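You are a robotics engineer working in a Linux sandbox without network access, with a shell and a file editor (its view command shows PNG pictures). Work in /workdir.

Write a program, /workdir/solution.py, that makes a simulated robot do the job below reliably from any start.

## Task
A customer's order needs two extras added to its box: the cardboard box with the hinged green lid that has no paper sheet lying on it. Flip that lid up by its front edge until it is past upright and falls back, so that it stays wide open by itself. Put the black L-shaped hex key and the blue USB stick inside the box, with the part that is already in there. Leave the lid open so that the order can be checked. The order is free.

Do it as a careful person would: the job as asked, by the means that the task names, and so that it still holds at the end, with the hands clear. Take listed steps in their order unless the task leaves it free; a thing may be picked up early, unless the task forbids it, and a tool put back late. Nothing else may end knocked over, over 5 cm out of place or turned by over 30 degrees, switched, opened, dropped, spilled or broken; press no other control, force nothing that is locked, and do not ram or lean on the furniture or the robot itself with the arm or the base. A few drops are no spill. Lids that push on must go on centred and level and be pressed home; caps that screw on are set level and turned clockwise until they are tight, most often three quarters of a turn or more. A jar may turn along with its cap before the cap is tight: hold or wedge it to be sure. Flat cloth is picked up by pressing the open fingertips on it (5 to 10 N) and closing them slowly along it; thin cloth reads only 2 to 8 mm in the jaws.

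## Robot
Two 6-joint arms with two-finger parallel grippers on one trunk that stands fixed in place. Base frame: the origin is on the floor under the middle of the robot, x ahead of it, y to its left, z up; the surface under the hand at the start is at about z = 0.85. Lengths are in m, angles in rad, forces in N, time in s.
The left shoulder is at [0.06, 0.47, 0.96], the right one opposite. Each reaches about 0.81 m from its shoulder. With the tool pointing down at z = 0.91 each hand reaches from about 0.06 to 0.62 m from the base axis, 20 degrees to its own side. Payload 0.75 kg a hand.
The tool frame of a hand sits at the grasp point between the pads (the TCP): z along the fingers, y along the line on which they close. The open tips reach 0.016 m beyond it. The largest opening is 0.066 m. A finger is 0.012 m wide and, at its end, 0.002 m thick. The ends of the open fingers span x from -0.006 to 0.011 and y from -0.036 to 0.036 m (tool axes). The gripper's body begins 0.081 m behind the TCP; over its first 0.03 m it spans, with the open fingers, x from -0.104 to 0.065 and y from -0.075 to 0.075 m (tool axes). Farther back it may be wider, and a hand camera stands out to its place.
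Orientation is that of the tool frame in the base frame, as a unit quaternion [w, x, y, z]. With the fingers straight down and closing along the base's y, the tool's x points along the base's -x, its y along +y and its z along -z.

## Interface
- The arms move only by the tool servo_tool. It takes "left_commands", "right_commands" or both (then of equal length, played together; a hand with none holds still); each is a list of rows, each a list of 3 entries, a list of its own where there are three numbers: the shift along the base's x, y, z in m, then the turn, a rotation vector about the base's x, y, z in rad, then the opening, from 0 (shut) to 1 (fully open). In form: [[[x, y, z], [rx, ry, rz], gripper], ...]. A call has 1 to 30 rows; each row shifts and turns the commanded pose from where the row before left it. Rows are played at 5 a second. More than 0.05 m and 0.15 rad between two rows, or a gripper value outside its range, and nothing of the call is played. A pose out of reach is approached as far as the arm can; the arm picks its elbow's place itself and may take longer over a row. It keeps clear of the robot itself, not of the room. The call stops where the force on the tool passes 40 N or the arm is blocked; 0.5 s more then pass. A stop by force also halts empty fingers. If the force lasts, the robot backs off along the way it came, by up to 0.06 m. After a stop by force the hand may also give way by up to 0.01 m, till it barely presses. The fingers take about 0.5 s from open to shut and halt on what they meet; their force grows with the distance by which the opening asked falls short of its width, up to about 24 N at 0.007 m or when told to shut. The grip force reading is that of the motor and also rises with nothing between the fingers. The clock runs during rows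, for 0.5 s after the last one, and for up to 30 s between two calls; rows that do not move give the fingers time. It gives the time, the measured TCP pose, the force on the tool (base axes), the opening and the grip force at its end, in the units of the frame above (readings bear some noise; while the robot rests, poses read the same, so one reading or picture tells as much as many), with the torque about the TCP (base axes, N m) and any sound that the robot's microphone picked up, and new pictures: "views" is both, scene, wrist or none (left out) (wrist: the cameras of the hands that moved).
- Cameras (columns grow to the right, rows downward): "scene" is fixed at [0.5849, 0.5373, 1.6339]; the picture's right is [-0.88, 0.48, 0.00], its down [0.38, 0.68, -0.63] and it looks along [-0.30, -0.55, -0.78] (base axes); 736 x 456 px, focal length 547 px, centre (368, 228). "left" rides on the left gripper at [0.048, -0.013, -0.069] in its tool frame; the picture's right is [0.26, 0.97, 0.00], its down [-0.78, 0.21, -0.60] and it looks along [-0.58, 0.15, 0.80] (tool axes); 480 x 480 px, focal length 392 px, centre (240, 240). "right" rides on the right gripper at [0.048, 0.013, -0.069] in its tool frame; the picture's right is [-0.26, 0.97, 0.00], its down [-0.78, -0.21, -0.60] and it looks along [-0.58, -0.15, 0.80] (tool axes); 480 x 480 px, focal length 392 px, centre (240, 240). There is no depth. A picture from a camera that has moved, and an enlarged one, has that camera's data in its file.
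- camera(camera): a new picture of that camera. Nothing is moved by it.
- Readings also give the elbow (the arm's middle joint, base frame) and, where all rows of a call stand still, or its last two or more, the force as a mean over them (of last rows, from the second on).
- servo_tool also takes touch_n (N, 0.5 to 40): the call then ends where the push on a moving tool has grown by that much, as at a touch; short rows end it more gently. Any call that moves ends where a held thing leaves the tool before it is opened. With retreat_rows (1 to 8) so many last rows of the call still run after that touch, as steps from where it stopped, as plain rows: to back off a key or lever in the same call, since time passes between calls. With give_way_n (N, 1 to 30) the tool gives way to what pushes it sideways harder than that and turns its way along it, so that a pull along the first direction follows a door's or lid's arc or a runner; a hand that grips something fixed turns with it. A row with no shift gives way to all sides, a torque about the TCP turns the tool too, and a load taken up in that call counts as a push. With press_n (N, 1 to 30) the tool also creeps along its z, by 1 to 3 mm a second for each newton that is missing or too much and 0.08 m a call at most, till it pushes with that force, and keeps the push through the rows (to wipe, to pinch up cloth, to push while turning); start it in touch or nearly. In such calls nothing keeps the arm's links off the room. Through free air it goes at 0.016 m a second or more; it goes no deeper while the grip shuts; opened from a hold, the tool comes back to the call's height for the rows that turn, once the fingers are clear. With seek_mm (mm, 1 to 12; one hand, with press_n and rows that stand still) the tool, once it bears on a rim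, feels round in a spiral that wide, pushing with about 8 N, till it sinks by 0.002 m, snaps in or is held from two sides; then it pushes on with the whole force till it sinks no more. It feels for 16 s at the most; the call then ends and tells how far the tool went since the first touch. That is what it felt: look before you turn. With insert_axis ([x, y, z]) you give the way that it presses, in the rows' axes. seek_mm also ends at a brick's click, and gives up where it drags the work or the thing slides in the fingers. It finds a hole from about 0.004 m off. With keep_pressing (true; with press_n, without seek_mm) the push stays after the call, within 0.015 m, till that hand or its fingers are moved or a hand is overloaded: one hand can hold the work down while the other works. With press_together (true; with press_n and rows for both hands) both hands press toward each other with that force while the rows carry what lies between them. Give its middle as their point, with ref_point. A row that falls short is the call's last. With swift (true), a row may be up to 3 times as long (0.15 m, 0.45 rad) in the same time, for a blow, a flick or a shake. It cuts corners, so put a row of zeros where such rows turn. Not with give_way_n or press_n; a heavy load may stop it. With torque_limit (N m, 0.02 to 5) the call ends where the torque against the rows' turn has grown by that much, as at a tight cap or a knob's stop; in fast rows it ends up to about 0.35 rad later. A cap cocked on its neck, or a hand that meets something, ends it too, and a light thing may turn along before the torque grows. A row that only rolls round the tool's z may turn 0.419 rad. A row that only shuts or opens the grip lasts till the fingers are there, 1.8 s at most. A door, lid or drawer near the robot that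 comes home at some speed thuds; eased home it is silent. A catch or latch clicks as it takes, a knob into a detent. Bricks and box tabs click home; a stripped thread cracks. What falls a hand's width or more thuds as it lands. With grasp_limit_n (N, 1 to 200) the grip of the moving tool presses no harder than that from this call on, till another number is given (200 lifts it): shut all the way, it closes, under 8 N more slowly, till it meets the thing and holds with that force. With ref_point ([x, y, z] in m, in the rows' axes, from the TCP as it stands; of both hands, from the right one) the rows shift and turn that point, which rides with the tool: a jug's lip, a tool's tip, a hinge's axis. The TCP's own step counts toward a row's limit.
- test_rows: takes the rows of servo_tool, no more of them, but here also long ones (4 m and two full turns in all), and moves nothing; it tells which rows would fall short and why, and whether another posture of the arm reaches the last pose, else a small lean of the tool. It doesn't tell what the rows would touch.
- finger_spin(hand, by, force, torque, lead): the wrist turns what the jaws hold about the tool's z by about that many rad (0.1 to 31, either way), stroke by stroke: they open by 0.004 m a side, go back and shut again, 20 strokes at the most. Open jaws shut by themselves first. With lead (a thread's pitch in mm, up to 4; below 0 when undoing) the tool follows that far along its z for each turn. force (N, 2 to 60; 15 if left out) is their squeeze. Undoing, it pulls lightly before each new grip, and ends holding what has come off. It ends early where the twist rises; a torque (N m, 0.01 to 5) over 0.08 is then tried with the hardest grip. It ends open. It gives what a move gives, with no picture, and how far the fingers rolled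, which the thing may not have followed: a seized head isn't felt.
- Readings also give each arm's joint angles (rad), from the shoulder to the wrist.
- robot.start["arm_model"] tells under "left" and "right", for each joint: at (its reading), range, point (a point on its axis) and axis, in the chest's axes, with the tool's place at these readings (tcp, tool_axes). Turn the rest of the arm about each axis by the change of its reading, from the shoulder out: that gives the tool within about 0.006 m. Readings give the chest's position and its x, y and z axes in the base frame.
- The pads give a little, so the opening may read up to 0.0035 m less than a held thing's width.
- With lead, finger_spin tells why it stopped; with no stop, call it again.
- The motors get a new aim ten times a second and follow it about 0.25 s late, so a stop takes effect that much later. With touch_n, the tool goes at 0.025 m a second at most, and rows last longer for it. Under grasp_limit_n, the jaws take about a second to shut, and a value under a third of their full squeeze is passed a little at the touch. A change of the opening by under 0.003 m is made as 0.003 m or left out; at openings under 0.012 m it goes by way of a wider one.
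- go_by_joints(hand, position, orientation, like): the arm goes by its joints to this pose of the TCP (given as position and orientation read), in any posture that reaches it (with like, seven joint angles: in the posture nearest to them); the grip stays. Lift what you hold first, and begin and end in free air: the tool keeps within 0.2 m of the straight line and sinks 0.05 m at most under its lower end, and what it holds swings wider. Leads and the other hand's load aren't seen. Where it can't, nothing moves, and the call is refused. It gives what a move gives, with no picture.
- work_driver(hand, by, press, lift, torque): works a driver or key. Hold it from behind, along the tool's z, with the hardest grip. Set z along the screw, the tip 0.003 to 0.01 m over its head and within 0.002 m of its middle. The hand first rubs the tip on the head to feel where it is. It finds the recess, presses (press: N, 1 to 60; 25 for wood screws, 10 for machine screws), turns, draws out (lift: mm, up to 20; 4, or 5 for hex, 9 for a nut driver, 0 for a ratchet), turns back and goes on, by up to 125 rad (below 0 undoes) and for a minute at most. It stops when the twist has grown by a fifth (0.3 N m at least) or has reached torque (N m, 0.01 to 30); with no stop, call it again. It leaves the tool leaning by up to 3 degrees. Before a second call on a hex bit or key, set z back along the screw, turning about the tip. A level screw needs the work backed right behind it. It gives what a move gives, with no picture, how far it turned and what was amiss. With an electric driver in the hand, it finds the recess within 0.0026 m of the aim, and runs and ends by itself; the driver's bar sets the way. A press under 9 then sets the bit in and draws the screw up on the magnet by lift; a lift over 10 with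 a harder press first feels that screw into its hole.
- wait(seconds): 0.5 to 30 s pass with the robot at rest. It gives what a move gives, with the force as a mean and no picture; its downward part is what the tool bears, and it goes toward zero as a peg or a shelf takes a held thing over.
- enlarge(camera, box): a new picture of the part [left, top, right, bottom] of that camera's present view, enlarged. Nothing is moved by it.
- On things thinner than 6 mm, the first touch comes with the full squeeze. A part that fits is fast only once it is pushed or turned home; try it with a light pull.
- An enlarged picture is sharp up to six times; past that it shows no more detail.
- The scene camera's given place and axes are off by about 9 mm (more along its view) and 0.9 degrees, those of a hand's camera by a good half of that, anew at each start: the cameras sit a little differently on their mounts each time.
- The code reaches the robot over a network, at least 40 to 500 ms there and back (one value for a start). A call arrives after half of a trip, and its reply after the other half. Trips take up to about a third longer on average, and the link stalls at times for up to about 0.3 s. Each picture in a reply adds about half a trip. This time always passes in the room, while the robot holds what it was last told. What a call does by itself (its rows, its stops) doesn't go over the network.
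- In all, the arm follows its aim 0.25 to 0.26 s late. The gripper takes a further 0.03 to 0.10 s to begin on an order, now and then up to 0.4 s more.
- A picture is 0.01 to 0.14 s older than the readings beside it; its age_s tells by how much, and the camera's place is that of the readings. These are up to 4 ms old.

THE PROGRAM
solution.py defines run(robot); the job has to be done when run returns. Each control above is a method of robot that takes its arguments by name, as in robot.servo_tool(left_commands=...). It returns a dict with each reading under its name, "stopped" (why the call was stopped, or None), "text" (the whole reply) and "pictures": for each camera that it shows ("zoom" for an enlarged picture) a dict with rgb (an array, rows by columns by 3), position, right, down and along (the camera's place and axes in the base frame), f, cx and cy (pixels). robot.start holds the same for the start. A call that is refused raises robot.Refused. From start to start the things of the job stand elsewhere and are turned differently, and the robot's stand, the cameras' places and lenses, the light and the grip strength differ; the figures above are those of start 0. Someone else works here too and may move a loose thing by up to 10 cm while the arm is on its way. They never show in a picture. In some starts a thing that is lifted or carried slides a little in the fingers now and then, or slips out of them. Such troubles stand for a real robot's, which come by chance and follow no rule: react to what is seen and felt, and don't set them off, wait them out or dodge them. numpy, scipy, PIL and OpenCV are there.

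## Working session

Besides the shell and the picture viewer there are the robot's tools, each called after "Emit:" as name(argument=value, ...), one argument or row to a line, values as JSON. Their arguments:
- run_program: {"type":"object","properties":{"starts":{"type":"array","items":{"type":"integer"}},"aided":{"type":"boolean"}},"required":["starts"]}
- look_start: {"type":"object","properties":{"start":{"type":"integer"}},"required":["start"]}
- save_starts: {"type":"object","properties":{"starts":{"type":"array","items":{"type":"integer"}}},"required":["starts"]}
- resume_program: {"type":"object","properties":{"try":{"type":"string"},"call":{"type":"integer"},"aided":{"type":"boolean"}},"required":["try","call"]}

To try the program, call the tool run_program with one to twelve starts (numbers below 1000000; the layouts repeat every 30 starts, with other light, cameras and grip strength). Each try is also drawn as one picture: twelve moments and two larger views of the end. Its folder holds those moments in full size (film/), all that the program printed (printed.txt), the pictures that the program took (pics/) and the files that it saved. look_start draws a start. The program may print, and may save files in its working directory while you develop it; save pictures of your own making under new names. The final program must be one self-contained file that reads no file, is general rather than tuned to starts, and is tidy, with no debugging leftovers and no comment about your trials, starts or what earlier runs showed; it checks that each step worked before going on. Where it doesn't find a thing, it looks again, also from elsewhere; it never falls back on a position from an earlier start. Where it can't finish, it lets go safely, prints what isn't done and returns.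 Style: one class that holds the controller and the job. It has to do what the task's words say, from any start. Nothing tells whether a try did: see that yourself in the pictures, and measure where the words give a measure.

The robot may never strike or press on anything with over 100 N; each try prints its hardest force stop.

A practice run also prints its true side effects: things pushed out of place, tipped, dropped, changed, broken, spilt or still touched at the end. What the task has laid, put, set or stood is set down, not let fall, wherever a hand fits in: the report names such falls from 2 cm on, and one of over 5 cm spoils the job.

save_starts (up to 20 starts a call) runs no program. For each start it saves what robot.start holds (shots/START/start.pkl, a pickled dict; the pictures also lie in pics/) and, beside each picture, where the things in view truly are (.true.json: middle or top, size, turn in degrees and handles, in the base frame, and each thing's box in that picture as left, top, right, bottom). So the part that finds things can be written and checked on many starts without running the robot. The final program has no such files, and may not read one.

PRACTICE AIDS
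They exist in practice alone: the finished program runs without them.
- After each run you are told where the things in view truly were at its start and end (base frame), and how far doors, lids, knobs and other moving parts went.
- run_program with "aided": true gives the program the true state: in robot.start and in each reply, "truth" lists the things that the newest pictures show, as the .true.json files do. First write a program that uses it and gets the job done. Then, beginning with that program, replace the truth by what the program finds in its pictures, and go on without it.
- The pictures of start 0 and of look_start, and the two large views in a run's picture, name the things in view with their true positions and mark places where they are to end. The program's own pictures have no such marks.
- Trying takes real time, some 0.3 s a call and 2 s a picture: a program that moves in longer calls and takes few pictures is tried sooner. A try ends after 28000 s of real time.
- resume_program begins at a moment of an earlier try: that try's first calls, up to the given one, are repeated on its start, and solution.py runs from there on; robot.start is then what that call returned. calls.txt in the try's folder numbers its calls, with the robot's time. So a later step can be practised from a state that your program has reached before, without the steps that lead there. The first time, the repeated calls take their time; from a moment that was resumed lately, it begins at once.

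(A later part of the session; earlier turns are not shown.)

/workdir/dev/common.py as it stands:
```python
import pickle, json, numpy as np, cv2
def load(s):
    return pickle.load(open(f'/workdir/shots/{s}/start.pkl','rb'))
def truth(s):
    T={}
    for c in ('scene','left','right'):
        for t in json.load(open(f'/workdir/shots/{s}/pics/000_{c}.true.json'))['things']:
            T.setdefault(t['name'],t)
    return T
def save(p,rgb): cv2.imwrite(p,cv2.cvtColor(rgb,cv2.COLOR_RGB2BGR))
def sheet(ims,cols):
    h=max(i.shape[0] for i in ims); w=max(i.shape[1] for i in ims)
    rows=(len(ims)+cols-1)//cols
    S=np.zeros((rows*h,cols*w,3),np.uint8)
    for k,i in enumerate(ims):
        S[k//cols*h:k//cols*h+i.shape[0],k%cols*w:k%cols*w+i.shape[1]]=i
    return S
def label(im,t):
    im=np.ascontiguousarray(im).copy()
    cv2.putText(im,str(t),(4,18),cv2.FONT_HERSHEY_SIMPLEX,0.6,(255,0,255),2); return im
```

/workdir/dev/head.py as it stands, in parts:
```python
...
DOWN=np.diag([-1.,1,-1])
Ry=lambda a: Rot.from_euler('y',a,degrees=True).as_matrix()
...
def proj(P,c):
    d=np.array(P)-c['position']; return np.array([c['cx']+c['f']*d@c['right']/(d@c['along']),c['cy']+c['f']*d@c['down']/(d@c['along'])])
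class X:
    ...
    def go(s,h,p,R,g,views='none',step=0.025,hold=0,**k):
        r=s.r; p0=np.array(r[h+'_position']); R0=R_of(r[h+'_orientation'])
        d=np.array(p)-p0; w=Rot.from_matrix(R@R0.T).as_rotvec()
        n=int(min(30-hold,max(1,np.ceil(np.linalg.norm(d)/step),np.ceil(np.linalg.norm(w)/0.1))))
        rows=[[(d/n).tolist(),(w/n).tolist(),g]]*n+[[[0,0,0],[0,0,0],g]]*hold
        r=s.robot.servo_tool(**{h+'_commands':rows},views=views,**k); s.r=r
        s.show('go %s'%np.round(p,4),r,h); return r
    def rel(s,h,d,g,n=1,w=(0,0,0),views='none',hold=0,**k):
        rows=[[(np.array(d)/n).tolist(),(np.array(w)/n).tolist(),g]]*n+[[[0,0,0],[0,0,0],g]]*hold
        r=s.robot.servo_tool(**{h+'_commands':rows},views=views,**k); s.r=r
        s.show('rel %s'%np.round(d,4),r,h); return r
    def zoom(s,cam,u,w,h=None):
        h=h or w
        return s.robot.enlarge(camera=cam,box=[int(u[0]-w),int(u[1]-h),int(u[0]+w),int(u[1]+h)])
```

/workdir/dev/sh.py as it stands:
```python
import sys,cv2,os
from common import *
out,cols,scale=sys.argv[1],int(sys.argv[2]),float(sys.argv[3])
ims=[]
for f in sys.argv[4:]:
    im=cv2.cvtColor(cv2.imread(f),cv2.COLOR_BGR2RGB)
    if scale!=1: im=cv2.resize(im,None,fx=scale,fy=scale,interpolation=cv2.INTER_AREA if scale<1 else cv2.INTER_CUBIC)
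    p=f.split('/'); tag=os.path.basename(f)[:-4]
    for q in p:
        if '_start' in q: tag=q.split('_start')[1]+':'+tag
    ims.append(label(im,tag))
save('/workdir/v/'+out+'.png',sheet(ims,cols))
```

Emit:
run_program(
  starts=[20],
  aided=true,
)

```text
start 20: the program ran to its end; ended at 26 s after 13 calls; force stops 0; side effects: none; picture: runs/005_start20/film.png
truly, at the start (base frame, m): large stock box lid middle [0.306, 0.05, 0.91], turned to -0.0 degrees (shut 0.0, open 165.0); hex key middle [0.372, 0.199, 0.852], turned -20.0 degrees; usb stick middle [0.279, -0.099, 0.854], turned 102.0 degrees; large stock box middle [0.31, 0.05, 0.88], turned -90.0 degrees; rubber stamp middle [0.48, -0.09, 0.889], turned -82.0 degrees; kitchen scale tare button middle [0.477, 0.02, 0.869], slid to -0.0 (shut 0.0, open 0.002); pen middle [0.54, 0.22, 0.855], turned -10.0 degrees; ink pad middle [0.54, -0.19, 0.858], turned -94.0 degrees; kitchen scale middle [0.56, 0.08, 0.859], turned -87.0 degrees; demo flyer middle [0.335, 0.47, 0.85], its own corners [[0.251, 0.373, 0.85], [0.398, 0.358, 0.85], [0.42, 0.567, 0.85], [0.272, 0.582, 0.85]], 100% lying open; grey laptop right key middle [0.575, 0.373, 0.873], slid to -0.0 (shut 0.0, open 0.002); grey laptop down key middle [0.575, 0.391, 0.873], slid to -0.0 (shut 0.0, open 0.002); grey laptop end key middle [0.593, 0.373, 0.873], slid to -0.0 (shut 0.0, open 0.002); grey laptop pgdn key middle [0.61, 0.373, 0.873], slid to -0.0 (shut 0.0, open 0.002); grey laptop shift key middle [0.592, 0.407, 0.873], slid to -0.0 (shut 0.0, open 0.002); index card middle [0.48, -0.37, 0.851], turned -85.0 degrees
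truly, at the end (base frame, m): large stock box lid middle [0.306, 0.05, 0.91], turned to -0.0 degrees (shut 0.0, open 165.0); usb stick middle [0.279, -0.099, 0.854], turned 102.0 degrees; large stock box middle [0.31, 0.05, 0.88], turned -90.0 degrees; kitchen scale tare button middle [0.477, 0.02, 0.869], slid to -0.0 (shut 0.0, open 0.002); lid middle [0.49, -0.51, 1.06], turned -70.0 degrees; pen middle [0.54, 0.22, 0.855], turned -10.0 degrees; index card middle [0.48, -0.37, 0.851], turned -85.0 degrees; kitchen scale middle [0.56, 0.08, 0.859], turned -87.0 degrees; water bottle middle [0.49, -0.51, 0.956], turned -70.0 degrees; rubber stamp middle [0.48, -0.09, 0.889], turned -82.0 degrees; ink pad middle [0.54, -0.19, 0.858], turned -94.0 degrees; grey laptop right key middle [0.575, 0.373, 0.873], slid to -0.0 (shut 0.0, open 0.002)
truly, parts that move: large stock box lid turns from 0 (shut) to 165 (open) degrees: -0 at the start, -0 to -0 on the way, -0 at the end; kitchen scale tare button slides from 0 (shut) to 2 (open) mm: -0 at the start, -0 to -0 on the way, -0 at the end; grey laptop right key slides from 0 (shut) to 2 (open) mm: -0 at the start, -0 to -0 on the way, -0 at the end; grey laptop down key slides from 0 (shut) to 2 (open) mm: -0 at the start, -0 to -0 on the way, -0 at the end; grey laptop end key slides from 0 (shut) to 2 (open) mm: -0 at the start, -0 to -0 on the way, -0 at the end; grey laptop pgdn key slides from 0 (shut) to 2 (open) mm: -0 at the start, -0 to -0 on the way, -0 at the end; grey laptop shift key slides from 0 (shut) to 2 (open) mm: -0 at the start, -0 to -0 on the way, -0 at the end
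go [ 0.3  -0.3   1.11] 4.6 [0.3017, -0.2969, 1.1123] [ 0.   0.7 -0.1] [10.8, 8.8, 8.1] 0.0659 None lid -0.0 [0.31, 0.05, 0.88] -90.0 0
go [0.2  0.12 1.03] 6.9 [0.202, 0.1194, 1.0297] [0.5 0.  0. ] [3.8, -8.5, 4.7] 0.0659 None lid -0.0 [0.31, 0.05, 0.88] -90.0 0
go [0.2  0.12 0.96] 10.1 [0.1959, 0.1214, 0.9651] [ -1.2 -55.   -0.4] [0.4, -1.4, 5.3] 0.0659 None lid -0.0 [0.31, 0.05, 0.88] -90.0 0
go [0.225 0.125 0.92 ] 11.7 [0.2245, 0.1264, 0.9204] [  0.1 -55.4   0. ] [-1.7, -1.3, 5.2] 0.0659 None lid -0.0 [0.31, 0.05, 0.88] -90.0 0
go [0.225 0.05  0.92 ] 14.5 [0.2242, 0.0521, 0.9174] [  0.4 -54.8  -0.7] [-0.2, 13.1, 0.7] 0.0659 None lid -0.0 [0.31, 0.05, 0.88] -90.0 0
go [0.2  0.2  0.99] 18.0 [0.2019, 0.1931, 0.9847] [  1.  -55.1  -0.2] [1.4, -13.2, -3.2] 0.0659 None lid -0.0 [0.31, 0.05, 0.88] -90.0 0
go [0.24 0.2  0.99] 22.3 [0.2376, 0.2057, 0.9944] [-32.3 -30.  -85.1] [-9.3, 3.9, -2.5] 0.0659 None lid -0.0 [0.31, 0.05, 0.88] -90.0 0
go [0.245 0.17  0.93 ] 24.0 [0.2486, 0.168, 0.9358] [-31.1 -31.3 -86.3] [0.6, 1.2, 5.9] 0.0659 None lid -0.0 [0.31, 0.05, 0.88] -90.0 0
```

```bash
cd /workdir/dev; P=../runs/005_start20/pics; ls $P/*.png; python3 sh.py a 3 0.75 $P/0{01,02}_zoom.png $P/006_left.png $P/007_zoom.png $P/008_left.png $P/009_zoom.png $P/012_left.png $P/013_zoom.png
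```

```text
../runs/005_start20/pics/000_left.png
../runs/005_start20/pics/000_right.png
../runs/005_start20/pics/000_scene.png
../runs/005_start20/pics/001_zoom.png
../runs/005_start20/pics/002_zoom.png
../runs/005_start20/pics/007_left.png
../runs/005_start20/pics/008_zoom.png
../runs/005_start20/pics/010_left.png
../runs/005_start20/pics/011_zoom.png
../runs/005_start20/pics/015_left.png
../runs/005_start20/pics/015_scene.png
../runs/005_start20/pics/016_zoom.png[ WARN:0@0.049] global loadsave.cpp:275 findDecoder imread_('../runs/005_start20/pics/006_left.png'): can't open/read file: check file path/integrity
Traceback (most recent call last):
  File "/workdir/dev/sh.py", line 6, in <module>
    im=cv2.cvtColor(cv2.imread(f),cv2.COLOR_BGR2RGB)
cv2.error: OpenCV(4.12.0) /io/opencv/modules/imgproc/src/color.cpp:199: error: (-215:Assertion failed) !_src.empty() in function 'cvtColor'
```

View /workdir/v/a.png

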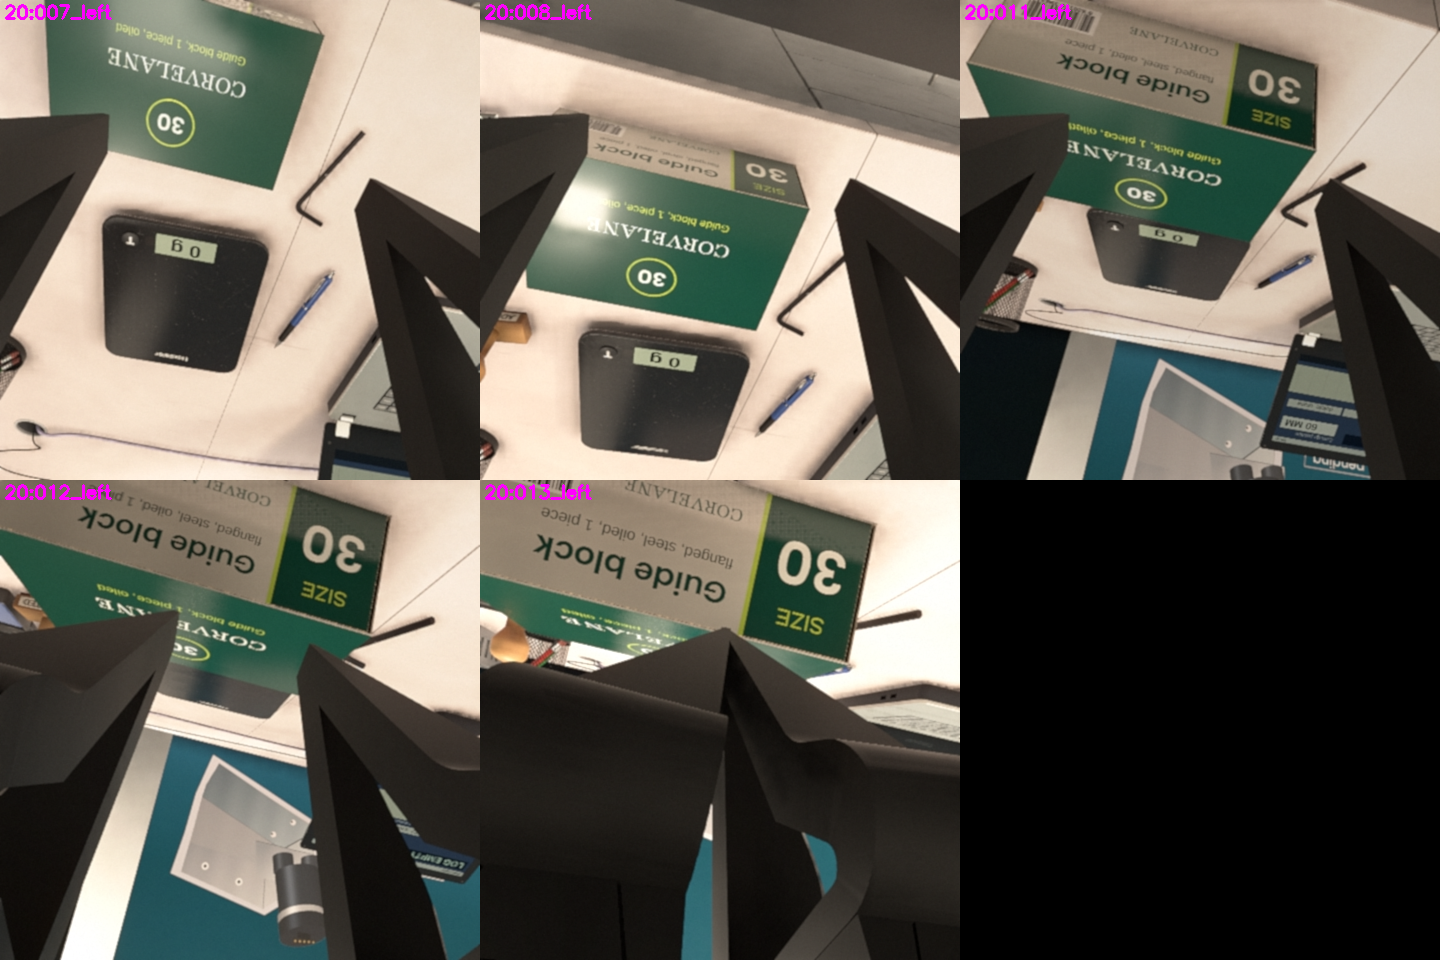

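```bash
cd /workdir/dev; P=../runs/005_start20/pics; python3 sh.py a 3 0.7 $P/0{01,02}_zoom.png $P/007_left.png $P/008_zoom.png $P/010_left.png $P/011_zoom.png $P/015_left.png $P/016_zoom.png $P/015_scene.png
```

```text
(no output)
```

View /workdir/v/a.png

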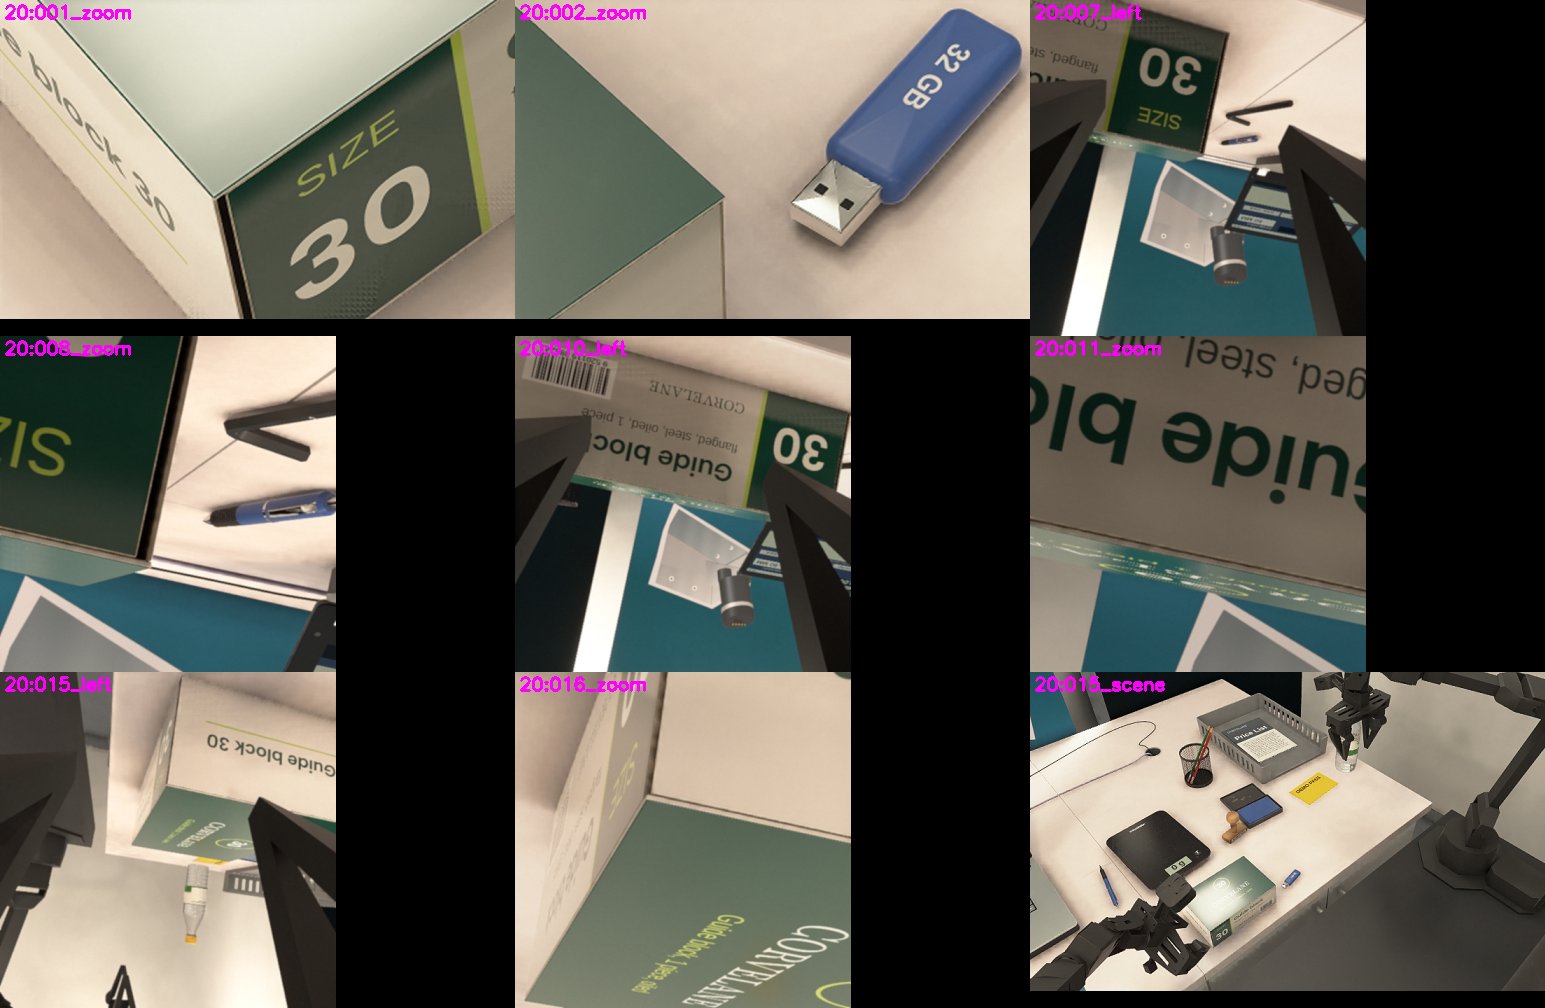

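```bash
cd /workdir; cat dev/head.py - > solution.py <<'E'
def run(robot):
    x=X(robot)
    x.go('right',[0.3,-0.3,1.11],DOWN,1.0)
    x.go('left',[0.2,0.06,1.03],DOWN,1.0)
    R=Ry(-65)@DOWN
    x.go('left',[0.2,0.05,0.96],R,0.0)
    x.go('left',[0.205,0.05,0.895],R,0.0)
    r=x.go('left',[0.215,0.05,0.897],R,0.0,views='wrist')
    for i in range(20):
        r=x.rel('left',[0.002,0,0],0.0)
        if x.T['large stock box']['centre'][0]>0.3125: break
    robot.camera(camera='left'); robot.camera(camera='scene')
    for i in range(14):
        r=x.rel('left',[0.0005,0,0.003],0.0)
    robot.camera(camera='left'); robot.camera(camera='scene')
E
```

```text
(no output)
```

Emit:
run_program(
  starts=[20],
  aided=true,
)

```text
start 20: the program ran to its end; ended at 58 s after 43 calls; force stops 0; side effects: stock box is still touched; picture: runs/006_start20/film.png
truly, at the start (base frame, m): large stock box lid middle [0.306, 0.05, 0.91], turned to -0.0 degrees (shut 0.0, open 165.0); hex key middle [0.372, 0.199, 0.852], turned -20.0 degrees; usb stick middle [0.279, -0.099, 0.854], turned 102.0 degrees; large stock box middle [0.31, 0.05, 0.88], turned -90.0 degrees; rubber stamp middle [0.48, -0.09, 0.889], turned -82.0 degrees; kitchen scale tare button middle [0.477, 0.02, 0.869], slid to -0.0 (shut 0.0, open 0.002); pen middle [0.54, 0.22, 0.855], turned -10.0 degrees; ink pad middle [0.54, -0.19, 0.858], turned -94.0 degrees; kitchen scale middle [0.56, 0.08, 0.859], turned -87.0 degrees; demo flyer middle [0.335, 0.47, 0.85], its own corners [[0.251, 0.373, 0.85], [0.398, 0.358, 0.85], [0.42, 0.567, 0.85], [0.272, 0.582, 0.85]], 100% lying open; grey laptop right key middle [0.575, 0.373, 0.873], slid to -0.0 (shut 0.0, open 0.002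); grey laptop down key middle [0.575, 0.391, 0.873], slid to -0.0 (shut 0.0, open 0.002); grey laptop end key middle [0.593, 0.373, 0.873], slid to -0.0 (shut 0.0, open 0.002); grey laptop pgdn key middle [0.61, 0.373, 0.873], slid to -0.0 (shut 0.0, open 0.002); grey laptop shift key middle [0.592, 0.407, 0.873], slid to -0.0 (shut 0.0, open 0.002); index card middle [0.48, -0.37, 0.851], turned -85.0 degrees
truly, at the end (base frame, m): large stock box lid middle [0.313, 0.05, 0.91], turned to -0.0 degrees (shut 0.0, open 165.0); hex key middle [0.372, 0.199, 0.852], turned -20.0 degrees; usb stick middle [0.279, -0.099, 0.854], turned 102.0 degrees; large stock box middle [0.317, 0.05, 0.88], turned -90.0 degrees; kitchen scale tare button middle [0.477, 0.02, 0.869], slid to -0.0 (shut 0.0, open 0.002); rubber stamp middle [0.48, -0.09, 0.889], turned -82.0 degrees; kitchen scale middle [0.56, 0.08, 0.859], turned -87.0 degrees; index card middle [0.48, -0.37, 0.851], turned -85.0 degrees; water bottle middle [0.49, -0.51, 0.956], turned -70.0 degrees; pen middle [0.54, 0.22, 0.855], turned -10.0 degrees; ink pad middle [0.54, -0.19, 0.858], turned -94.0 degrees; demo flyer middle [0.335, 0.47, 0.85], its own corners [[0.251, 0.373, 0.85], [0.398, 0.358, 0.85], [0.42, 0.567, 0.85], [0.272, 0.582, 0.85]], 100% lying open
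truly, parts that move: large stock box lid turns from 0 (shut) to 165 (open) degrees: -0 at the start, -0 to -0 on the way, -0 at the end; kitchen scale tare button slides from 0 (shut) to 2 (open) mm: -0 at the start, -0 to -0 on the way, -0 at the end; grey laptop right key slides from 0 (shut) to 2 (open) mm: -0 at the start, -0 to -0 on the way, -0 at the end; grey laptop down key slides from 0 (shut) to 2 (open) mm: -0 at the start, -0 to -0 on the way, -0 at the end; grey laptop end key slides from 0 (shut) to 2 (open) mm: -0 at the start, -0 to -0 on the way, -0 at the end; grey laptop pgdn key slides from 0 (shut) to 2 (open) mm: -0 at the start, -0 to -0 on the way, -0 at the end; grey laptop shift key slides from 0 (shut) to 2 (open) mm: -0 at the start, -0 to -0 on the way, -0 at the end; right cupboard left door turns from 0 (shut) to 100 (open) degrees: 0 at the start, 0 to 0 on the way, 0 at the end
.5 [0.2475, 0.051, 0.8912] [  0.7 -65.1  -0.1] [-1.6, 0.9, 2.3] 0.0 None lid -0.0 [0.31, 0.05, 0.88] -90.0 0
rel [0.002 0.    0.   ] 34.8 [0.2501, 0.0508, 0.8911] [  0.6 -65.1  -0.1] [-2.5, 0.8, 1.8] 0.0 None lid -0.0 [0.31, 0.05, 0.88] -90.0 0
rel [0.002 0.    0.   ] 36.1 [0.2504, 0.0502, 0.8906] [  0.6 -65.   -0.2] [-3.3, 0.8, 1.8] 0.0 None lid -0.0 [0.31, 0.05, 0.88] -90.0 0
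rel [0.002 0.    0.   ] 37.3 [0.2507, 0.0494, 0.8903] [  0.5 -65.   -0.6] [-5.6, 0.6, 1.7] 0.0 None lid -0.0 [0.31, 0.05, 0.88] -90.0 0
rel [0.0005 0.     0.003 ] 40.1 [0.2512, 0.0495, 0.8901] [  0.7 -64.9  -0.8] [-4.9, -1.2, -0.8] 0.0 None lid -0.0 [0.311, 0.05, 0.88] -90.0 0
rel [0.0005 0.     0.003 ] 41.3 [0.2512, 0.0498, 0.8902] [  1.  -64.9  -1.2] [-4.1, -2.9, -3.7] 0.0 None lid -0.0 [0.311, 0.05, 0.88] -90.0 0
rel [0.0005 0.     0.003 ] 42.5 [0.2519, 0.0502, 0.8903] [  1.2 -65.   -1.5] [-3.6, -0.2, -4.0] 0.0 None lid -0.0 [0.312, 0.05, 0.88] -90.0 0
rel [0.0005 0.     0.003 ] 43.7 [0.2522, 0.0502, 0.8906] [  1.3 -64.8  -1.8] [-2.6, -6.8, -7.4] 0.0 None lid -0.0 [0.312, 0.05, 0.88] -90.0 0
rel [0.0005 0.     0.003 ] 44.9 [0.2533, 0.0505, 0.891] [  1.7 -64.8  -2.1] [-4.4, -4.1, -9.5] 0.0 None lid -0.0 [0.313, 0.05, 0.88] -90.0 0
rel [0.0005 0.     0.003 ] 46.1 [0.2539, 0.0503, 0.8948] [  1.7 -64.8  -2.1] [-3.7, -4.3, -8.4] 0.0 None lid -0.0 [0.313, 0.05, 0.88] -90.0 0
rel [0.0005 0.     0.003 ] 47.4 [0.2539, 0.0503, 0.898] [  1.6 -64.8  -2.1] [-2.4, -5.7, -9.4] 0.0 None lid -0.0 [0.314, 0.05, 0.88] -90.0 0
rel [0.0005 0.     0.003 ] 48.6 [0.2544, 0.0503, 0.9009] [  1.6 -64.8  -2.1] [-2.8, -5.5, -8.3] 0.0 None lid -0.0 [0.314, 0.05, 0.88] -90.0 0
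rel [0.0005 0.     0.003 ] 49.8 [0.2544, 0.0507, 0.9034] [  1.7 -64.8  -1.9] [-2.8, -5.7, -9.5] 0.0 None lid -0.0 [0.314, 0.05, 0.88] -90.0 0
rel [0.0005 0.     0.003 ] 51.1 [0.2547, 0.0508, 0.9053] [  1.9 -64.7  -2.1] [-3.2, -1.0, -9.8] 0.0 None lid -0.0 [0.315, 0.05, 0.88] -90.0 0
rel [0.0005 0.     0.003 ] 52.3 [0.2552, 0.0508, 0.9081] [  1.9 -64.7  -2.1] [-3.0, -0.5, -10.0] 0.0 None lid -0.0 [0.315, 0.05, 0.88] -90.0 0
rel [0.0005 0.     0.003 ] 53.6 [0.2555, 0.0508, 0.9121] [  1.8 -64.7  -2.1] [-3.8, -0.4, -9.0] 0.0 None lid -0.0 [0.315, 0.05, 0.88] -90.0 0
rel [0.0005 0.     0.003 ] 54.8 [0.2567, 0.05, 0.9137] [  1.9 -64.7  -2.1] [-3.1, -0.5, -9.9] 0.0 None lid -0.0 [0.317, 0.05, 0.88] -90.0 0
rel [0.0005 0.     0.003 ] 56.1 [0.257, 0.0498, 0.9172] [  1.9 -64.7  -2.2] [-3.3, 0.6, -9.5] 0.0 None lid -0.0 [0.317, 0.05, 0.88] -90.0 0
```

```bash
cd /workdir/dev; cut -c1-120 ../runs/006_start20/printed.txt | head -26; P=../runs/006_start20/pics; python3 sh.py a 3 0.8 $(ls $P/*.png | tail -n +4)
```

```text
go [ 0.3  -0.3   1.11] 2.9 [0.3016, -0.2966, 1.1122] [ 0.   0.7 -0.1] [10.8, 8.9, 8.0] 0.0659 None lid -0.0 [0.31, 0.05,
go [0.2  0.06 1.03] 5.5 [0.2001, 0.0632, 1.0325] [ 0.5 -0.2  0.1] [-4.9, 15.0, -4.6] 0.0659 None lid -0.0 [0.31, 0.05, 0
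go [0.2  0.05 0.96] 8.9 [0.1991, 0.0476, 0.9624] [ -1.  -64.6  -0.7] [0.4, -1.5, 4.9] 0.0 None lid -0.0 [0.31, 0.05, 0.8
go [0.205 0.05  0.895] 10.6 [0.2041, 0.0509, 0.8959] [  0.1 -65.6  -0.1] [-1.4, -1.8, 4.3] 0.0 None lid -0.0 [0.31, 0.05
go [0.215 0.05  0.897] 11.8 [0.2148, 0.0513, 0.8931] [  0.4 -65.2   0. ] [-1.1, -1.9, 3.1] 0.0 None lid -0.0 [0.31, 0.05
rel [0.002 0.    0.   ] 13.4 [0.2163, 0.0512, 0.8931] [  0.5 -65.2   0. ] [-1.0, -0.8, 2.6] 0.0 None lid -0.0 [0.31, 0.0
rel [0.002 0.    0.   ] 14.6 [0.2185, 0.0514, 0.8927] [  0.6 -65.2   0. ] [-1.4, -0.8, 2.4] 0.0 None lid -0.0 [0.31, 0.0
rel [0.002 0.    0.   ] 16.0 [0.2203, 0.0513, 0.8926] [  0.6 -65.2   0. ] [-0.4, 1.8, 3.6] 0.0 None lid -0.0 [0.31, 0.05
rel [0.002 0.    0.   ] 17.2 [0.2225, 0.0513, 0.8926] [  0.6 -65.2   0. ] [-2.2, 0.0, 2.6] 0.0 None lid -0.0 [0.31, 0.05
rel [0.002 0.    0.   ] 18.5 [0.2249, 0.0509, 0.8923] [  0.6 -65.2   0. ] [-0.3, 0.1, 2.1] 0.0 None lid -0.0 [0.31, 0.05
rel [0.002 0.    0.   ] 19.7 [0.2265, 0.051, 0.8923] [  0.6 -65.2   0. ] [-1.0, 0.9, 2.3] 0.0 None lid -0.0 [0.31, 0.05,
rel [0.002 0.    0.   ] 20.9 [0.2281, 0.0507, 0.8924] [  0.6 -65.2  -0.1] [-1.1, 0.1, 2.2] 0.0 None lid -0.0 [0.31, 0.05
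rel [0.002 0.    0.   ] 22.2 [0.23, 0.0507, 0.8922] [  0.6 -65.2  -0.1] [-1.7, 1.9, 3.2] 0.0 None lid -0.0 [0.31, 0.05, 
rel [0.002 0.    0.   ] 23.4 [0.2319, 0.0507, 0.8922] [  0.6 -65.2  -0.1] [-1.5, 3.3, 2.9] 0.0 None lid -0.0 [0.31, 0.05
rel [0.002 0.    0.   ] 24.7 [0.2342, 0.0504, 0.892] [  0.6 -65.2  -0.1] [-1.8, -2.7, 1.9] 0.0 None lid -0.0 [0.31, 0.05
rel [0.002 0.    0.   ] 26.0 [0.2363, 0.0505, 0.8919] [  0.6 -65.2  -0.1] [-1.8, -0.4, 3.2] 0.0 None lid -0.0 [0.31, 0.0
rel [0.002 0.    0.   ] 27.3 [0.2379, 0.0507, 0.8918] [  0.6 -65.2  -0.1] [-1.0, -2.0, 2.0] 0.0 None lid -0.0 [0.31, 0.0
rel [0.002 0.    0.   ] 28.5 [0.2408, 0.0507, 0.8915] [  0.5 -65.2   0. ] [-0.4, -3.1, 2.1] 0.0 None lid -0.0 [0.31, 0.0
rel [0.002 0.    0.   ] 29.8 [0.2422, 0.0506, 0.8914] [  0.6 -65.1  -0.1] [-1.2, 1.6, 1.9] 0.0 None lid -0.0 [0.31, 0.05
rel [0.002 0.    0.   ] 31.0 [0.2439, 0.0508, 0.8912] [  0.6 -65.1  -0.1] [-0.9, -3.6, 1.6] 0.0 None lid -0.0 [0.31, 0.0
rel [0.002 0.    0.   ] 32.2 [0.2454, 0.0511, 0.891] [  0.7 -65.1  -0.1] [-1.3, 0.2, 2.3] 0.0 None lid -0.0 [0.31, 0.05,
rel [0.002 0.    0.   ] 33.5 [0.2475, 0.051, 0.8912] [  0.7 -65.1  -0.1] [-1.6, 0.9, 2.3] 0.0 None lid -0.0 [0.31, 0.05,
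rel [0.002 0.    0.   ] 34.8 [0.2501, 0.0508, 0.8911] [  0.6 -65.1  -0.1] [-2.5, 0.8, 1.8] 0.0 None lid -0.0 [0.31, 0.05
rel [0.002 0.    0.   ] 36.1 [0.2504, 0.0502, 0.8906] [  0.6 -65.   -0.2] [-3.3, 0.8, 1.8] 0.0 None lid -0.0 [0.31, 0.05
rel [0.002 0.    0.   ] 37.3 [0.2507, 0.0494, 0.8903] [  0.5 -65.   -0.6] [-5.6, 0.6, 1.7] 0.0 None lid -0.0 [0.31, 0.05
rel [0.0005 0.     0.003 ] 40.1 [0.2512, 0.0495, 0.8901] [  0.7 -64.9  -0.8] [-4.9, -1.2, -0.8] 0.0 None lid -0.0 [0.311
```

View /workdir/v/a.png

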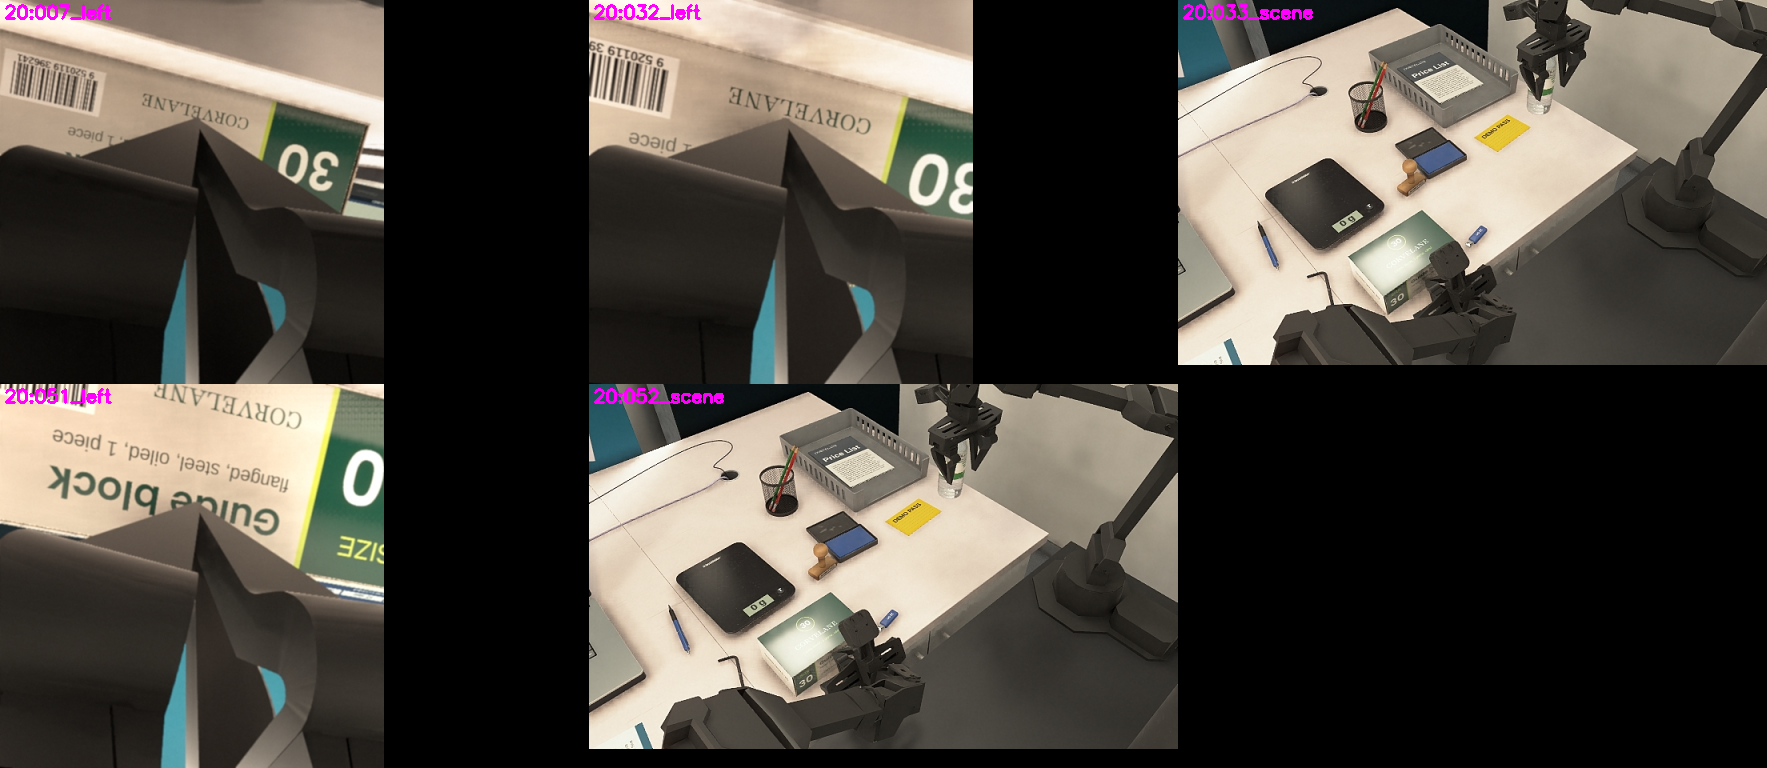

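```bash
cd /workdir; cat dev/head.py - > solution.py <<'E'
def run(robot):
    x=X(robot)
    for i in range(14):
        r=x.rel('left',[0.0006,0,0.003],0.0)
        if i in(5,13): robot.camera(camera='left')
    robot.camera(camera='scene')
E
tail -3 runs/006_start20/calls.txt
```

```text
41 56.1 s servo_tool
42 56.7 s camera
43 57.5 s camera
```

Emit:
resume_program(
  try="runs/006_start20",
  call=41,
  aided=true,
)

```text
start 20: the program ran to its end; ended at 76 s after 17 calls; force stops 0; side effects: stock box lid is still touched; stock box lid does not stay where it was left; picture: runs/007_start20/film.png
truly, at the start (base frame, m): large stock box lid middle [0.306, 0.05, 0.91], turned to -0.0 degrees (shut 0.0, open 165.0); hex key middle [0.372, 0.199, 0.852], turned -20.0 degrees; usb stick middle [0.279, -0.099, 0.854], turned 102.0 degrees; large stock box middle [0.31, 0.05, 0.88], turned -90.0 degrees; rubber stamp middle [0.48, -0.09, 0.889], turned -82.0 degrees; kitchen scale tare button middle [0.477, 0.02, 0.869], slid to -0.0 (shut 0.0, open 0.002); pen middle [0.54, 0.22, 0.855], turned -10.0 degrees; ink pad middle [0.54, -0.19, 0.858], turned -94.0 degrees; kitchen scale middle [0.56, 0.08, 0.859], turned -87.0 degrees; demo flyer middle [0.335, 0.47, 0.85], its own corners [[0.251, 0.373, 0.85], [0.398, 0.358, 0.85], [0.42, 0.567, 0.85], [0.272, 0.582, 0.85]], 100% lying open; grey laptop right key middle [0.575, 0.373, 0.873], slid to -0.0 (shut 0.0, open 0.002); grey laptop down key middle [0.575, 0.391, 0.873], slid to -0.0 (shut 0.0, open 0.002); grey laptop end key middle [0.593, 0.373, 0.873], slid to -0.0 (shut 0.0, open 0.002); grey laptop pgdn key middle [0.61, 0.373, 0.873], slid to -0.0 (shut 0.0, open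 0.002); grey laptop shift key middle [0.592, 0.407, 0.873], slid to -0.0 (shut 0.0, open 0.002); index card middle [0.48, -0.37, 0.851], turned -85.0 degrees
truly, at the end (base frame, m): large stock box lid middle [0.32, 0.05, 0.931], turned to 20.7 degrees (shut 0.0, open 165.0); hex key middle [0.372, 0.199, 0.852], turned -20.0 degrees; usb stick middle [0.279, -0.099, 0.854], turned 102.0 degrees; large guide block middle [0.321, 0.05, 0.87], turned -88.0 degrees; large stock box middle [0.321, 0.05, 0.88], turned -90.0 degrees; kitchen scale tare button middle [0.477, 0.02, 0.869], slid to -0.0 (shut 0.0, open 0.002); rubber stamp middle [0.48, -0.09, 0.889], turned -82.0 degrees; kitchen scale middle [0.56, 0.08, 0.859], turned -87.0 degrees; index card middle [0.48, -0.37, 0.851], turned -85.0 degrees; water bottle middle [0.49, -0.51, 0.956], turned -70.0 degrees; pen middle [0.54, 0.22, 0.855], turned -10.0 degrees; ink pad middle [0.54, -0.19, 0.858], turned -94.0 degrees; demo flyer middle [0.335, 0.47, 0.85], its own corners [[0.251, 0.373, 0.85], [0.398, 0.358, 0.85], [0.42, 0.567, 0.85], [0.272, 0.582, 0.85]], 100% lying open
truly, parts that move: large stock box lid turns from 0 (shut) to 165 (open) degrees: -0 at the start, -0 to 20.7 on the way, 20.7 at the end; kitchen scale tare button slides from 0 (shut) to 2 (open) mm: -0 at the start, -0 to -0 on the way, -0 at the end; grey laptop right key slides from 0 (shut) to 2 (open) mm: -0 at the start, -0 to -0 on the way, -0 at the end; grey laptop down key slides from 0 (shut) to 2 (open) mm: -0 at the start, -0 to -0 on the way, -0 at the end; grey laptop end key slides from 0 (shut) to 2 (open) mm: -0 at the start, -0 to -0 on the way, -0 at the end; grey laptop pgdn key slides from 0 (shut) to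 2 (open) mm: -0 at the start, -0 to -0 on the way, -0 at the end; grey laptop shift key slides from 0 (shut) to 2 (open) mm: -0 at the start, -0 to -0 on the way, -0 at the end; right cupboard left door turns from 0 (shut) to 100 (open) degrees: 0 at the start, 0 to 0 on the way, 0 at the end
rel [0.0006 0.     0.003 ] 57.4 [0.2575, 0.0494, 0.9197] [  1.8 -64.7  -2.2] [-4.0, -1.0, -10.2] 0.0 None lid -0.0 [0.317, 0.05, 0.88] -90.0 0
rel [0.0006 0.     0.003 ] 58.6 [0.2589, 0.05, 0.9232] [  1.8 -64.7  -2.2] [-3.5, -0.6, -9.5] 0.0 None lid 0.5 [0.319, 0.05, 0.88] -90.0 0
rel [0.0006 0.     0.003 ] 59.8 [0.2601, 0.0505, 0.9256] [  2.1 -64.8  -1.9] [-3.1, -2.1, -10.6] 0.0 None lid 2.1 [0.319, 0.05, 0.88] -90.0 0
rel [0.0006 0.     0.003 ] 61.1 [0.2605, 0.0504, 0.9293] [  2.1 -64.7  -2.1] [-2.7, -0.3, -10.3] 0.0 None lid 4.0 [0.319, 0.05, 0.88] -90.0 0
rel [0.0006 0.     0.003 ] 62.4 [0.2605, 0.0503, 0.932] [  1.9 -64.8  -2.2] [-2.8, -0.9, -9.8] 0.0 None lid 5.4 [0.319, 0.05, 0.88] -90.0 0
rel [0.0006 0.     0.003 ] 63.5 [0.261, 0.0498, 0.9351] [  1.9 -64.8  -2.1] [-2.1, -0.5, -9.4] 0.0 None lid 6.9 [0.32, 0.05, 0.88] -90.0 0
rel [0.0006 0.     0.003 ] 65.6 [0.262, 0.0494, 0.9384] [  1.9 -64.8  -2.1] [-1.9, 0.1, -9.1] 0.0 None lid 8.9 [0.32, 0.05, 0.88] -90.0 0
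rel [0.0006 0.     0.003 ] 66.8 [0.2626, 0.0496, 0.9422] [  1.8 -64.8  -2.1] [-2.9, -1.0, -9.2] 0.0 None lid 10.7 [0.32, 0.05, 0.88] -90.0 0
rel [0.0006 0.     0.003 ] 68.0 [0.2633, 0.0485, 0.9445] [  1.8 -64.8  -2.1] [-3.2, -0.3, -8.4] 0.0 None lid 12.0 [0.32, 0.05, 0.88] -90.0 0
rel [0.0006 0.     0.003 ] 69.4 [0.2641, 0.0487, 0.9481] [  1.8 -64.8  -1.9] [-1.6, -1.0, -8.8] 0.0 None lid 13.8 [0.321, 0.05, 0.88] -90.0 0
rel [0.0006 0.     0.003 ] 70.6 [0.2648, 0.0494, 0.9511] [  1.9 -64.9  -1.9] [-1.0, -1.4, -8.8] 0.0 None lid 15.5 [0.321, 0.05, 0.88] -90.0 0
rel [0.0006 0.     0.003 ] 71.9 [0.2658, 0.0491, 0.9545] [  1.8 -64.8  -2.1] [-1.3, 0.0, -8.8] 0.0 None lid 17.3 [0.321, 0.05, 0.88] -90.0 0
rel [0.0006 0.     0.003 ] 73.1 [0.2668, 0.0486, 0.9567] [  1.9 -64.9  -1.9] [-1.9, -0.4, -9.5] 0.0 None lid 18.6 [0.321, 0.05, 0.88] -90.0 0
rel [0.0006 0.     0.003 ] 74.4 [0.2678, 0.0492, 0.9594] [  2.1 -64.9  -1.8] [-1.1, -1.5, -8.4] 0.0 None lid 20.1 [0.321, 0.05, 0.88] -90.0 0
```

```bash
cd /workdir; cat dev/head.py - > solution.py <<'E'
def run(robot):
    x=X(robot)
    def P(a,r): return np.array([-r*np.cos(np.radians(a)),0,r*np.sin(np.radians(a))])
    prev=P(20,0.11)
    for a in range(26,125,6):
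        p=P(a,max(0.09,0.11-(a-20)*0.0003))
        r=x.rel('left',p-prev,0.0,n=2); prev=p
        if a in(44,74,98): robot.camera(camera='scene')
    robot.camera(camera='scene')
    x.go('left',[0.3,0.05,1.08],Ry(-20)@DOWN,1.0)
    r=x.go('left',[0.28,0.05,1.03],DOWN,1.0,views='both')
    x.go('left',[0.3,0.05,1.0],Ry(15)@DOWN,1.0,views='both')
    x.zoom('scene',proj([0.33,0.05,0.9],robot.start['pictures']['scene']),110,68)
    print(x.T['large guide block'],x.T['large stock box lid'],x.T['large stock box'])
E
tail -3 runs/007_start20/calls.txt
```

```text
56 74.4 s servo_tool
57 75.0 s camera
58 75.8 s camera
```

Emit:
resume_program(
  try="runs/007_start20",
  call=56,
  aided=true,
)

```text
start 20: the program crashed; ended at 110 s after 24 calls; force stops 0; side effects: none; picture: runs/008_start20/film.png
truly, at the start (base frame, m): large stock box lid middle [0.306, 0.05, 0.91], turned to -0.0 degrees (shut 0.0, open 165.0); hex key middle [0.372, 0.199, 0.852], turned -20.0 degrees; usb stick middle [0.279, -0.099, 0.854], turned 102.0 degrees; large stock box middle [0.31, 0.05, 0.88], turned -90.0 degrees; rubber stamp middle [0.48, -0.09, 0.889], turned -82.0 degrees; kitchen scale tare button middle [0.477, 0.02, 0.869], slid to -0.0 (shut 0.0, open 0.002); pen middle [0.54, 0.22, 0.855], turned -10.0 degrees; ink pad middle [0.54, -0.19, 0.858], turned -94.0 degrees; kitchen scale middle [0.56, 0.08, 0.859], turned -87.0 degrees; demo flyer middle [0.335, 0.47, 0.85], its own corners [[0.251, 0.373, 0.85], [0.398, 0.358, 0.85], [0.42, 0.567, 0.85], [0.272, 0.582, 0.85]], 100% lying open; grey laptop right key middle [0.575, 0.373, 0.873], slid to -0.0 (shut 0.0, open 0.002); grey laptop down key middle [0.575, 0.391, 0.873], slid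 to -0.0 (shut 0.0, open 0.002); grey laptop end key middle [0.593, 0.373, 0.873], slid to -0.0 (shut 0.0, open 0.002); grey laptop pgdn key middle [0.61, 0.373, 0.873], slid to -0.0 (shut 0.0, open 0.002); grey laptop shift key middle [0.592, 0.407, 0.873], slid to -0.0 (shut 0.0, open 0.002); index card middle [0.48, -0.37, 0.851], turned -85.0 degrees
truly, at the end (base frame, m): large stock box lid middle [0.38, 0.049, 0.967], turned to 69.3 degrees (shut 0.0, open 165.0); hex key middle [0.372, 0.199, 0.852], turned -20.0 degrees; large stock box top [0.348, 0.046, 0.852], turned -86.0 degrees; usb stick middle [0.279, -0.099, 0.854], turned 102.0 degrees; large guide block middle [0.348, 0.047, 0.87], turned -84.0 degrees; large stock box middle [0.348, 0.046, 0.88], turned -86.0 degrees; rubber stamp middle [0.48, -0.09, 0.889], turned -82.0 degrees; kitchen scale middle [0.56, 0.08, 0.859], turned -87.0 degrees; index card middle [0.48, -0.37, 0.851], turned -85.0 degrees; pen middle [0.54, 0.22, 0.855], turned -10.0 degrees; water bottle middle [0.49, -0.51, 0.956], turned -70.0 degrees; ink pad middle [0.54, -0.19, 0.858], turned -94.0 degrees; grey laptop right key middle [0.575, 0.373, 0.873], slid to -0.0 (shut 0.0, open 0.002)
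truly, parts that move: large stock box lid turns from 0 (shut) to 165 (open) degrees: -0 at the start, -0 to 103.7 on the way, 69.3 at the end; kitchen scale tare button slides from 0 (shut) to 2 (open) mm: -0 at the start, -0 to -0 on the way, -0 at the end; grey laptop right key slides from 0 (shut) to 2 (open) mm: -0 at the start, -0 to -0 on the way, -0 at the end; grey laptop down key slides from 0 (shut) to 2 (open) mm: -0 at the start, -0 to -0 on the way, -0 at the end; grey laptop end key slides from 0 (shut) to 2 (open) mm: -0 at the start, -0 to -0 on the way, -0 at the end; grey laptop pgdn key slides from 0 (shut) to 2 (open) mm: -0 at the start, -0 to -0 on the way, -0 at the end; grey laptop shift key slides from 0 (shut) to 2 (open) mm: -0 at the start, -0 to -0 on the way, -0 at the end
 0.0 None lid 49.9 [0.338, 0.048, 0.88] -87.0 0
rel [0.0097 0.     0.0038] 85.4 [0.3226, 0.0474, 1.0144] [  1.3 -64.8  -1.5] [-5.4, 2.5, -2.4] 0.0 None lid 54.9 [0.342, 0.048, 0.88] -87.0 0
rel [0.0099 0.     0.0026] 86.8 [0.3324, 0.047, 1.0203] [  1.1 -65.1  -1.2] [-6.9, 1.4, 1.0] 0.0 None lid 59.7 [0.345, 0.047, 0.88] -86.0 0
rel [0.01   0.     0.0015] 88.3 [0.3433, 0.0467, 1.0265] [  0.7 -65.4  -1.1] [-8.2, 2.6, 3.8] 0.0 None lid 65.5 [0.346, 0.047, 0.88] -86.0 0
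rel [0.0099 0.     0.0004] 90.5 [0.3541, 0.0474, 1.032] [  0.4 -65.7  -0.8] [-6.4, 4.5, 4.9] 0.0 None lid 71.6 [0.347, 0.046, 0.88] -86.0 0
rel [ 0.0097  0.     -0.0006] 92.0 [0.3641, 0.0481, 1.0352] [ -0.1 -65.9  -0.5] [-6.0, 9.7, 4.3] 0.0 None lid 71.4 [0.348, 0.046, 0.88] -86.0 0
rel [ 0.0094  0.     -0.    ] 93.5 [0.3738, 0.0488, 1.0382] [ -0.5 -65.9  -0.2] [-6.4, 12.1, 6.2] 0.0 None lid 76.6 [0.348, 0.046, 0.88] -86.0 0
rel [ 0.0094  0.     -0.0008] 94.9 [0.3835, 0.0487, 1.04] [ -0.6 -66.1  -0.1] [-7.0, 11.2, 6.6] 0.0 None lid 81.5 [0.348, 0.046, 0.88] -86.0 0
rel [ 0.0092  0.     -0.0018] 97.2 [0.3944, 0.0501, 1.0411] [ -0.7 -66.4   0.1] [-5.6, 10.2, 9.2] 0.0 None lid 87.3 [0.348, 0.046, 0.88] -86.0 0
rel [ 0.009   0.     -0.0028] 98.7 [0.4054, 0.0504, 1.0411] [ -0.8 -66.8   0.4] [-5.5, 9.4, 11.3] 0.0 None lid 93.1 [0.348, 0.046, 0.88] -86.0 0
rel [ 0.0087  0.     -0.0037] 100.1 [0.4151, 0.0512, 1.0403] [ -0.8 -67.    0.5] [-4.0, 9.6, 11.5] 0.0 None lid 98.3 [0.348, 0.046, 0.88] -86.0 0
rel [ 0.0082  0.     -0.0046] 101.5 [0.4248, 0.0524, 1.0387] [ -0.9 -67.3   0.5] [-2.1, 10.5, 13.3] 0.0 None lid 103.5 [0.348, 0.046, 0.88] -86.0 0
go [0.3  0.05 1.08] 105.1 [0.295, 0.047, 1.0567] [  1.  -18.1  -0.8] [-6.4, 18.1, -6.8] 0.0659 None lid 69.3 [0.348, 0.046, 0.88] -86.0 0
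go [0.28 0.05 1.03] 107.0 [0.2812, 0.0499, 1.0308] [-0.1  0.   0.1] [-7.4, 12.3, -5.2] 0.0659 None lid 69.3 [0.348, 0.046, 0.88] -86.0 0
go [0.3  0.05 1.  ] 109.1 [0.3, 0.0521, 0.9975] [ 0.3 14.9  0.2] [-12.4, 17.8, -7.2] 0.0659 None lid 69.3 [0.348, 0.046, 0.88] -86.0 0
Traceback (most recent call last):
  File "solution.py", line 45, in run
    x.zoom('scene',proj([0.33,0.05,0.9],robot.start['pictures']['scene']),110,68)
                                        ~~~~~~~~~~~~~~~~~~~~~~~^^^^^^^^^
KeyError: 'scene'
```

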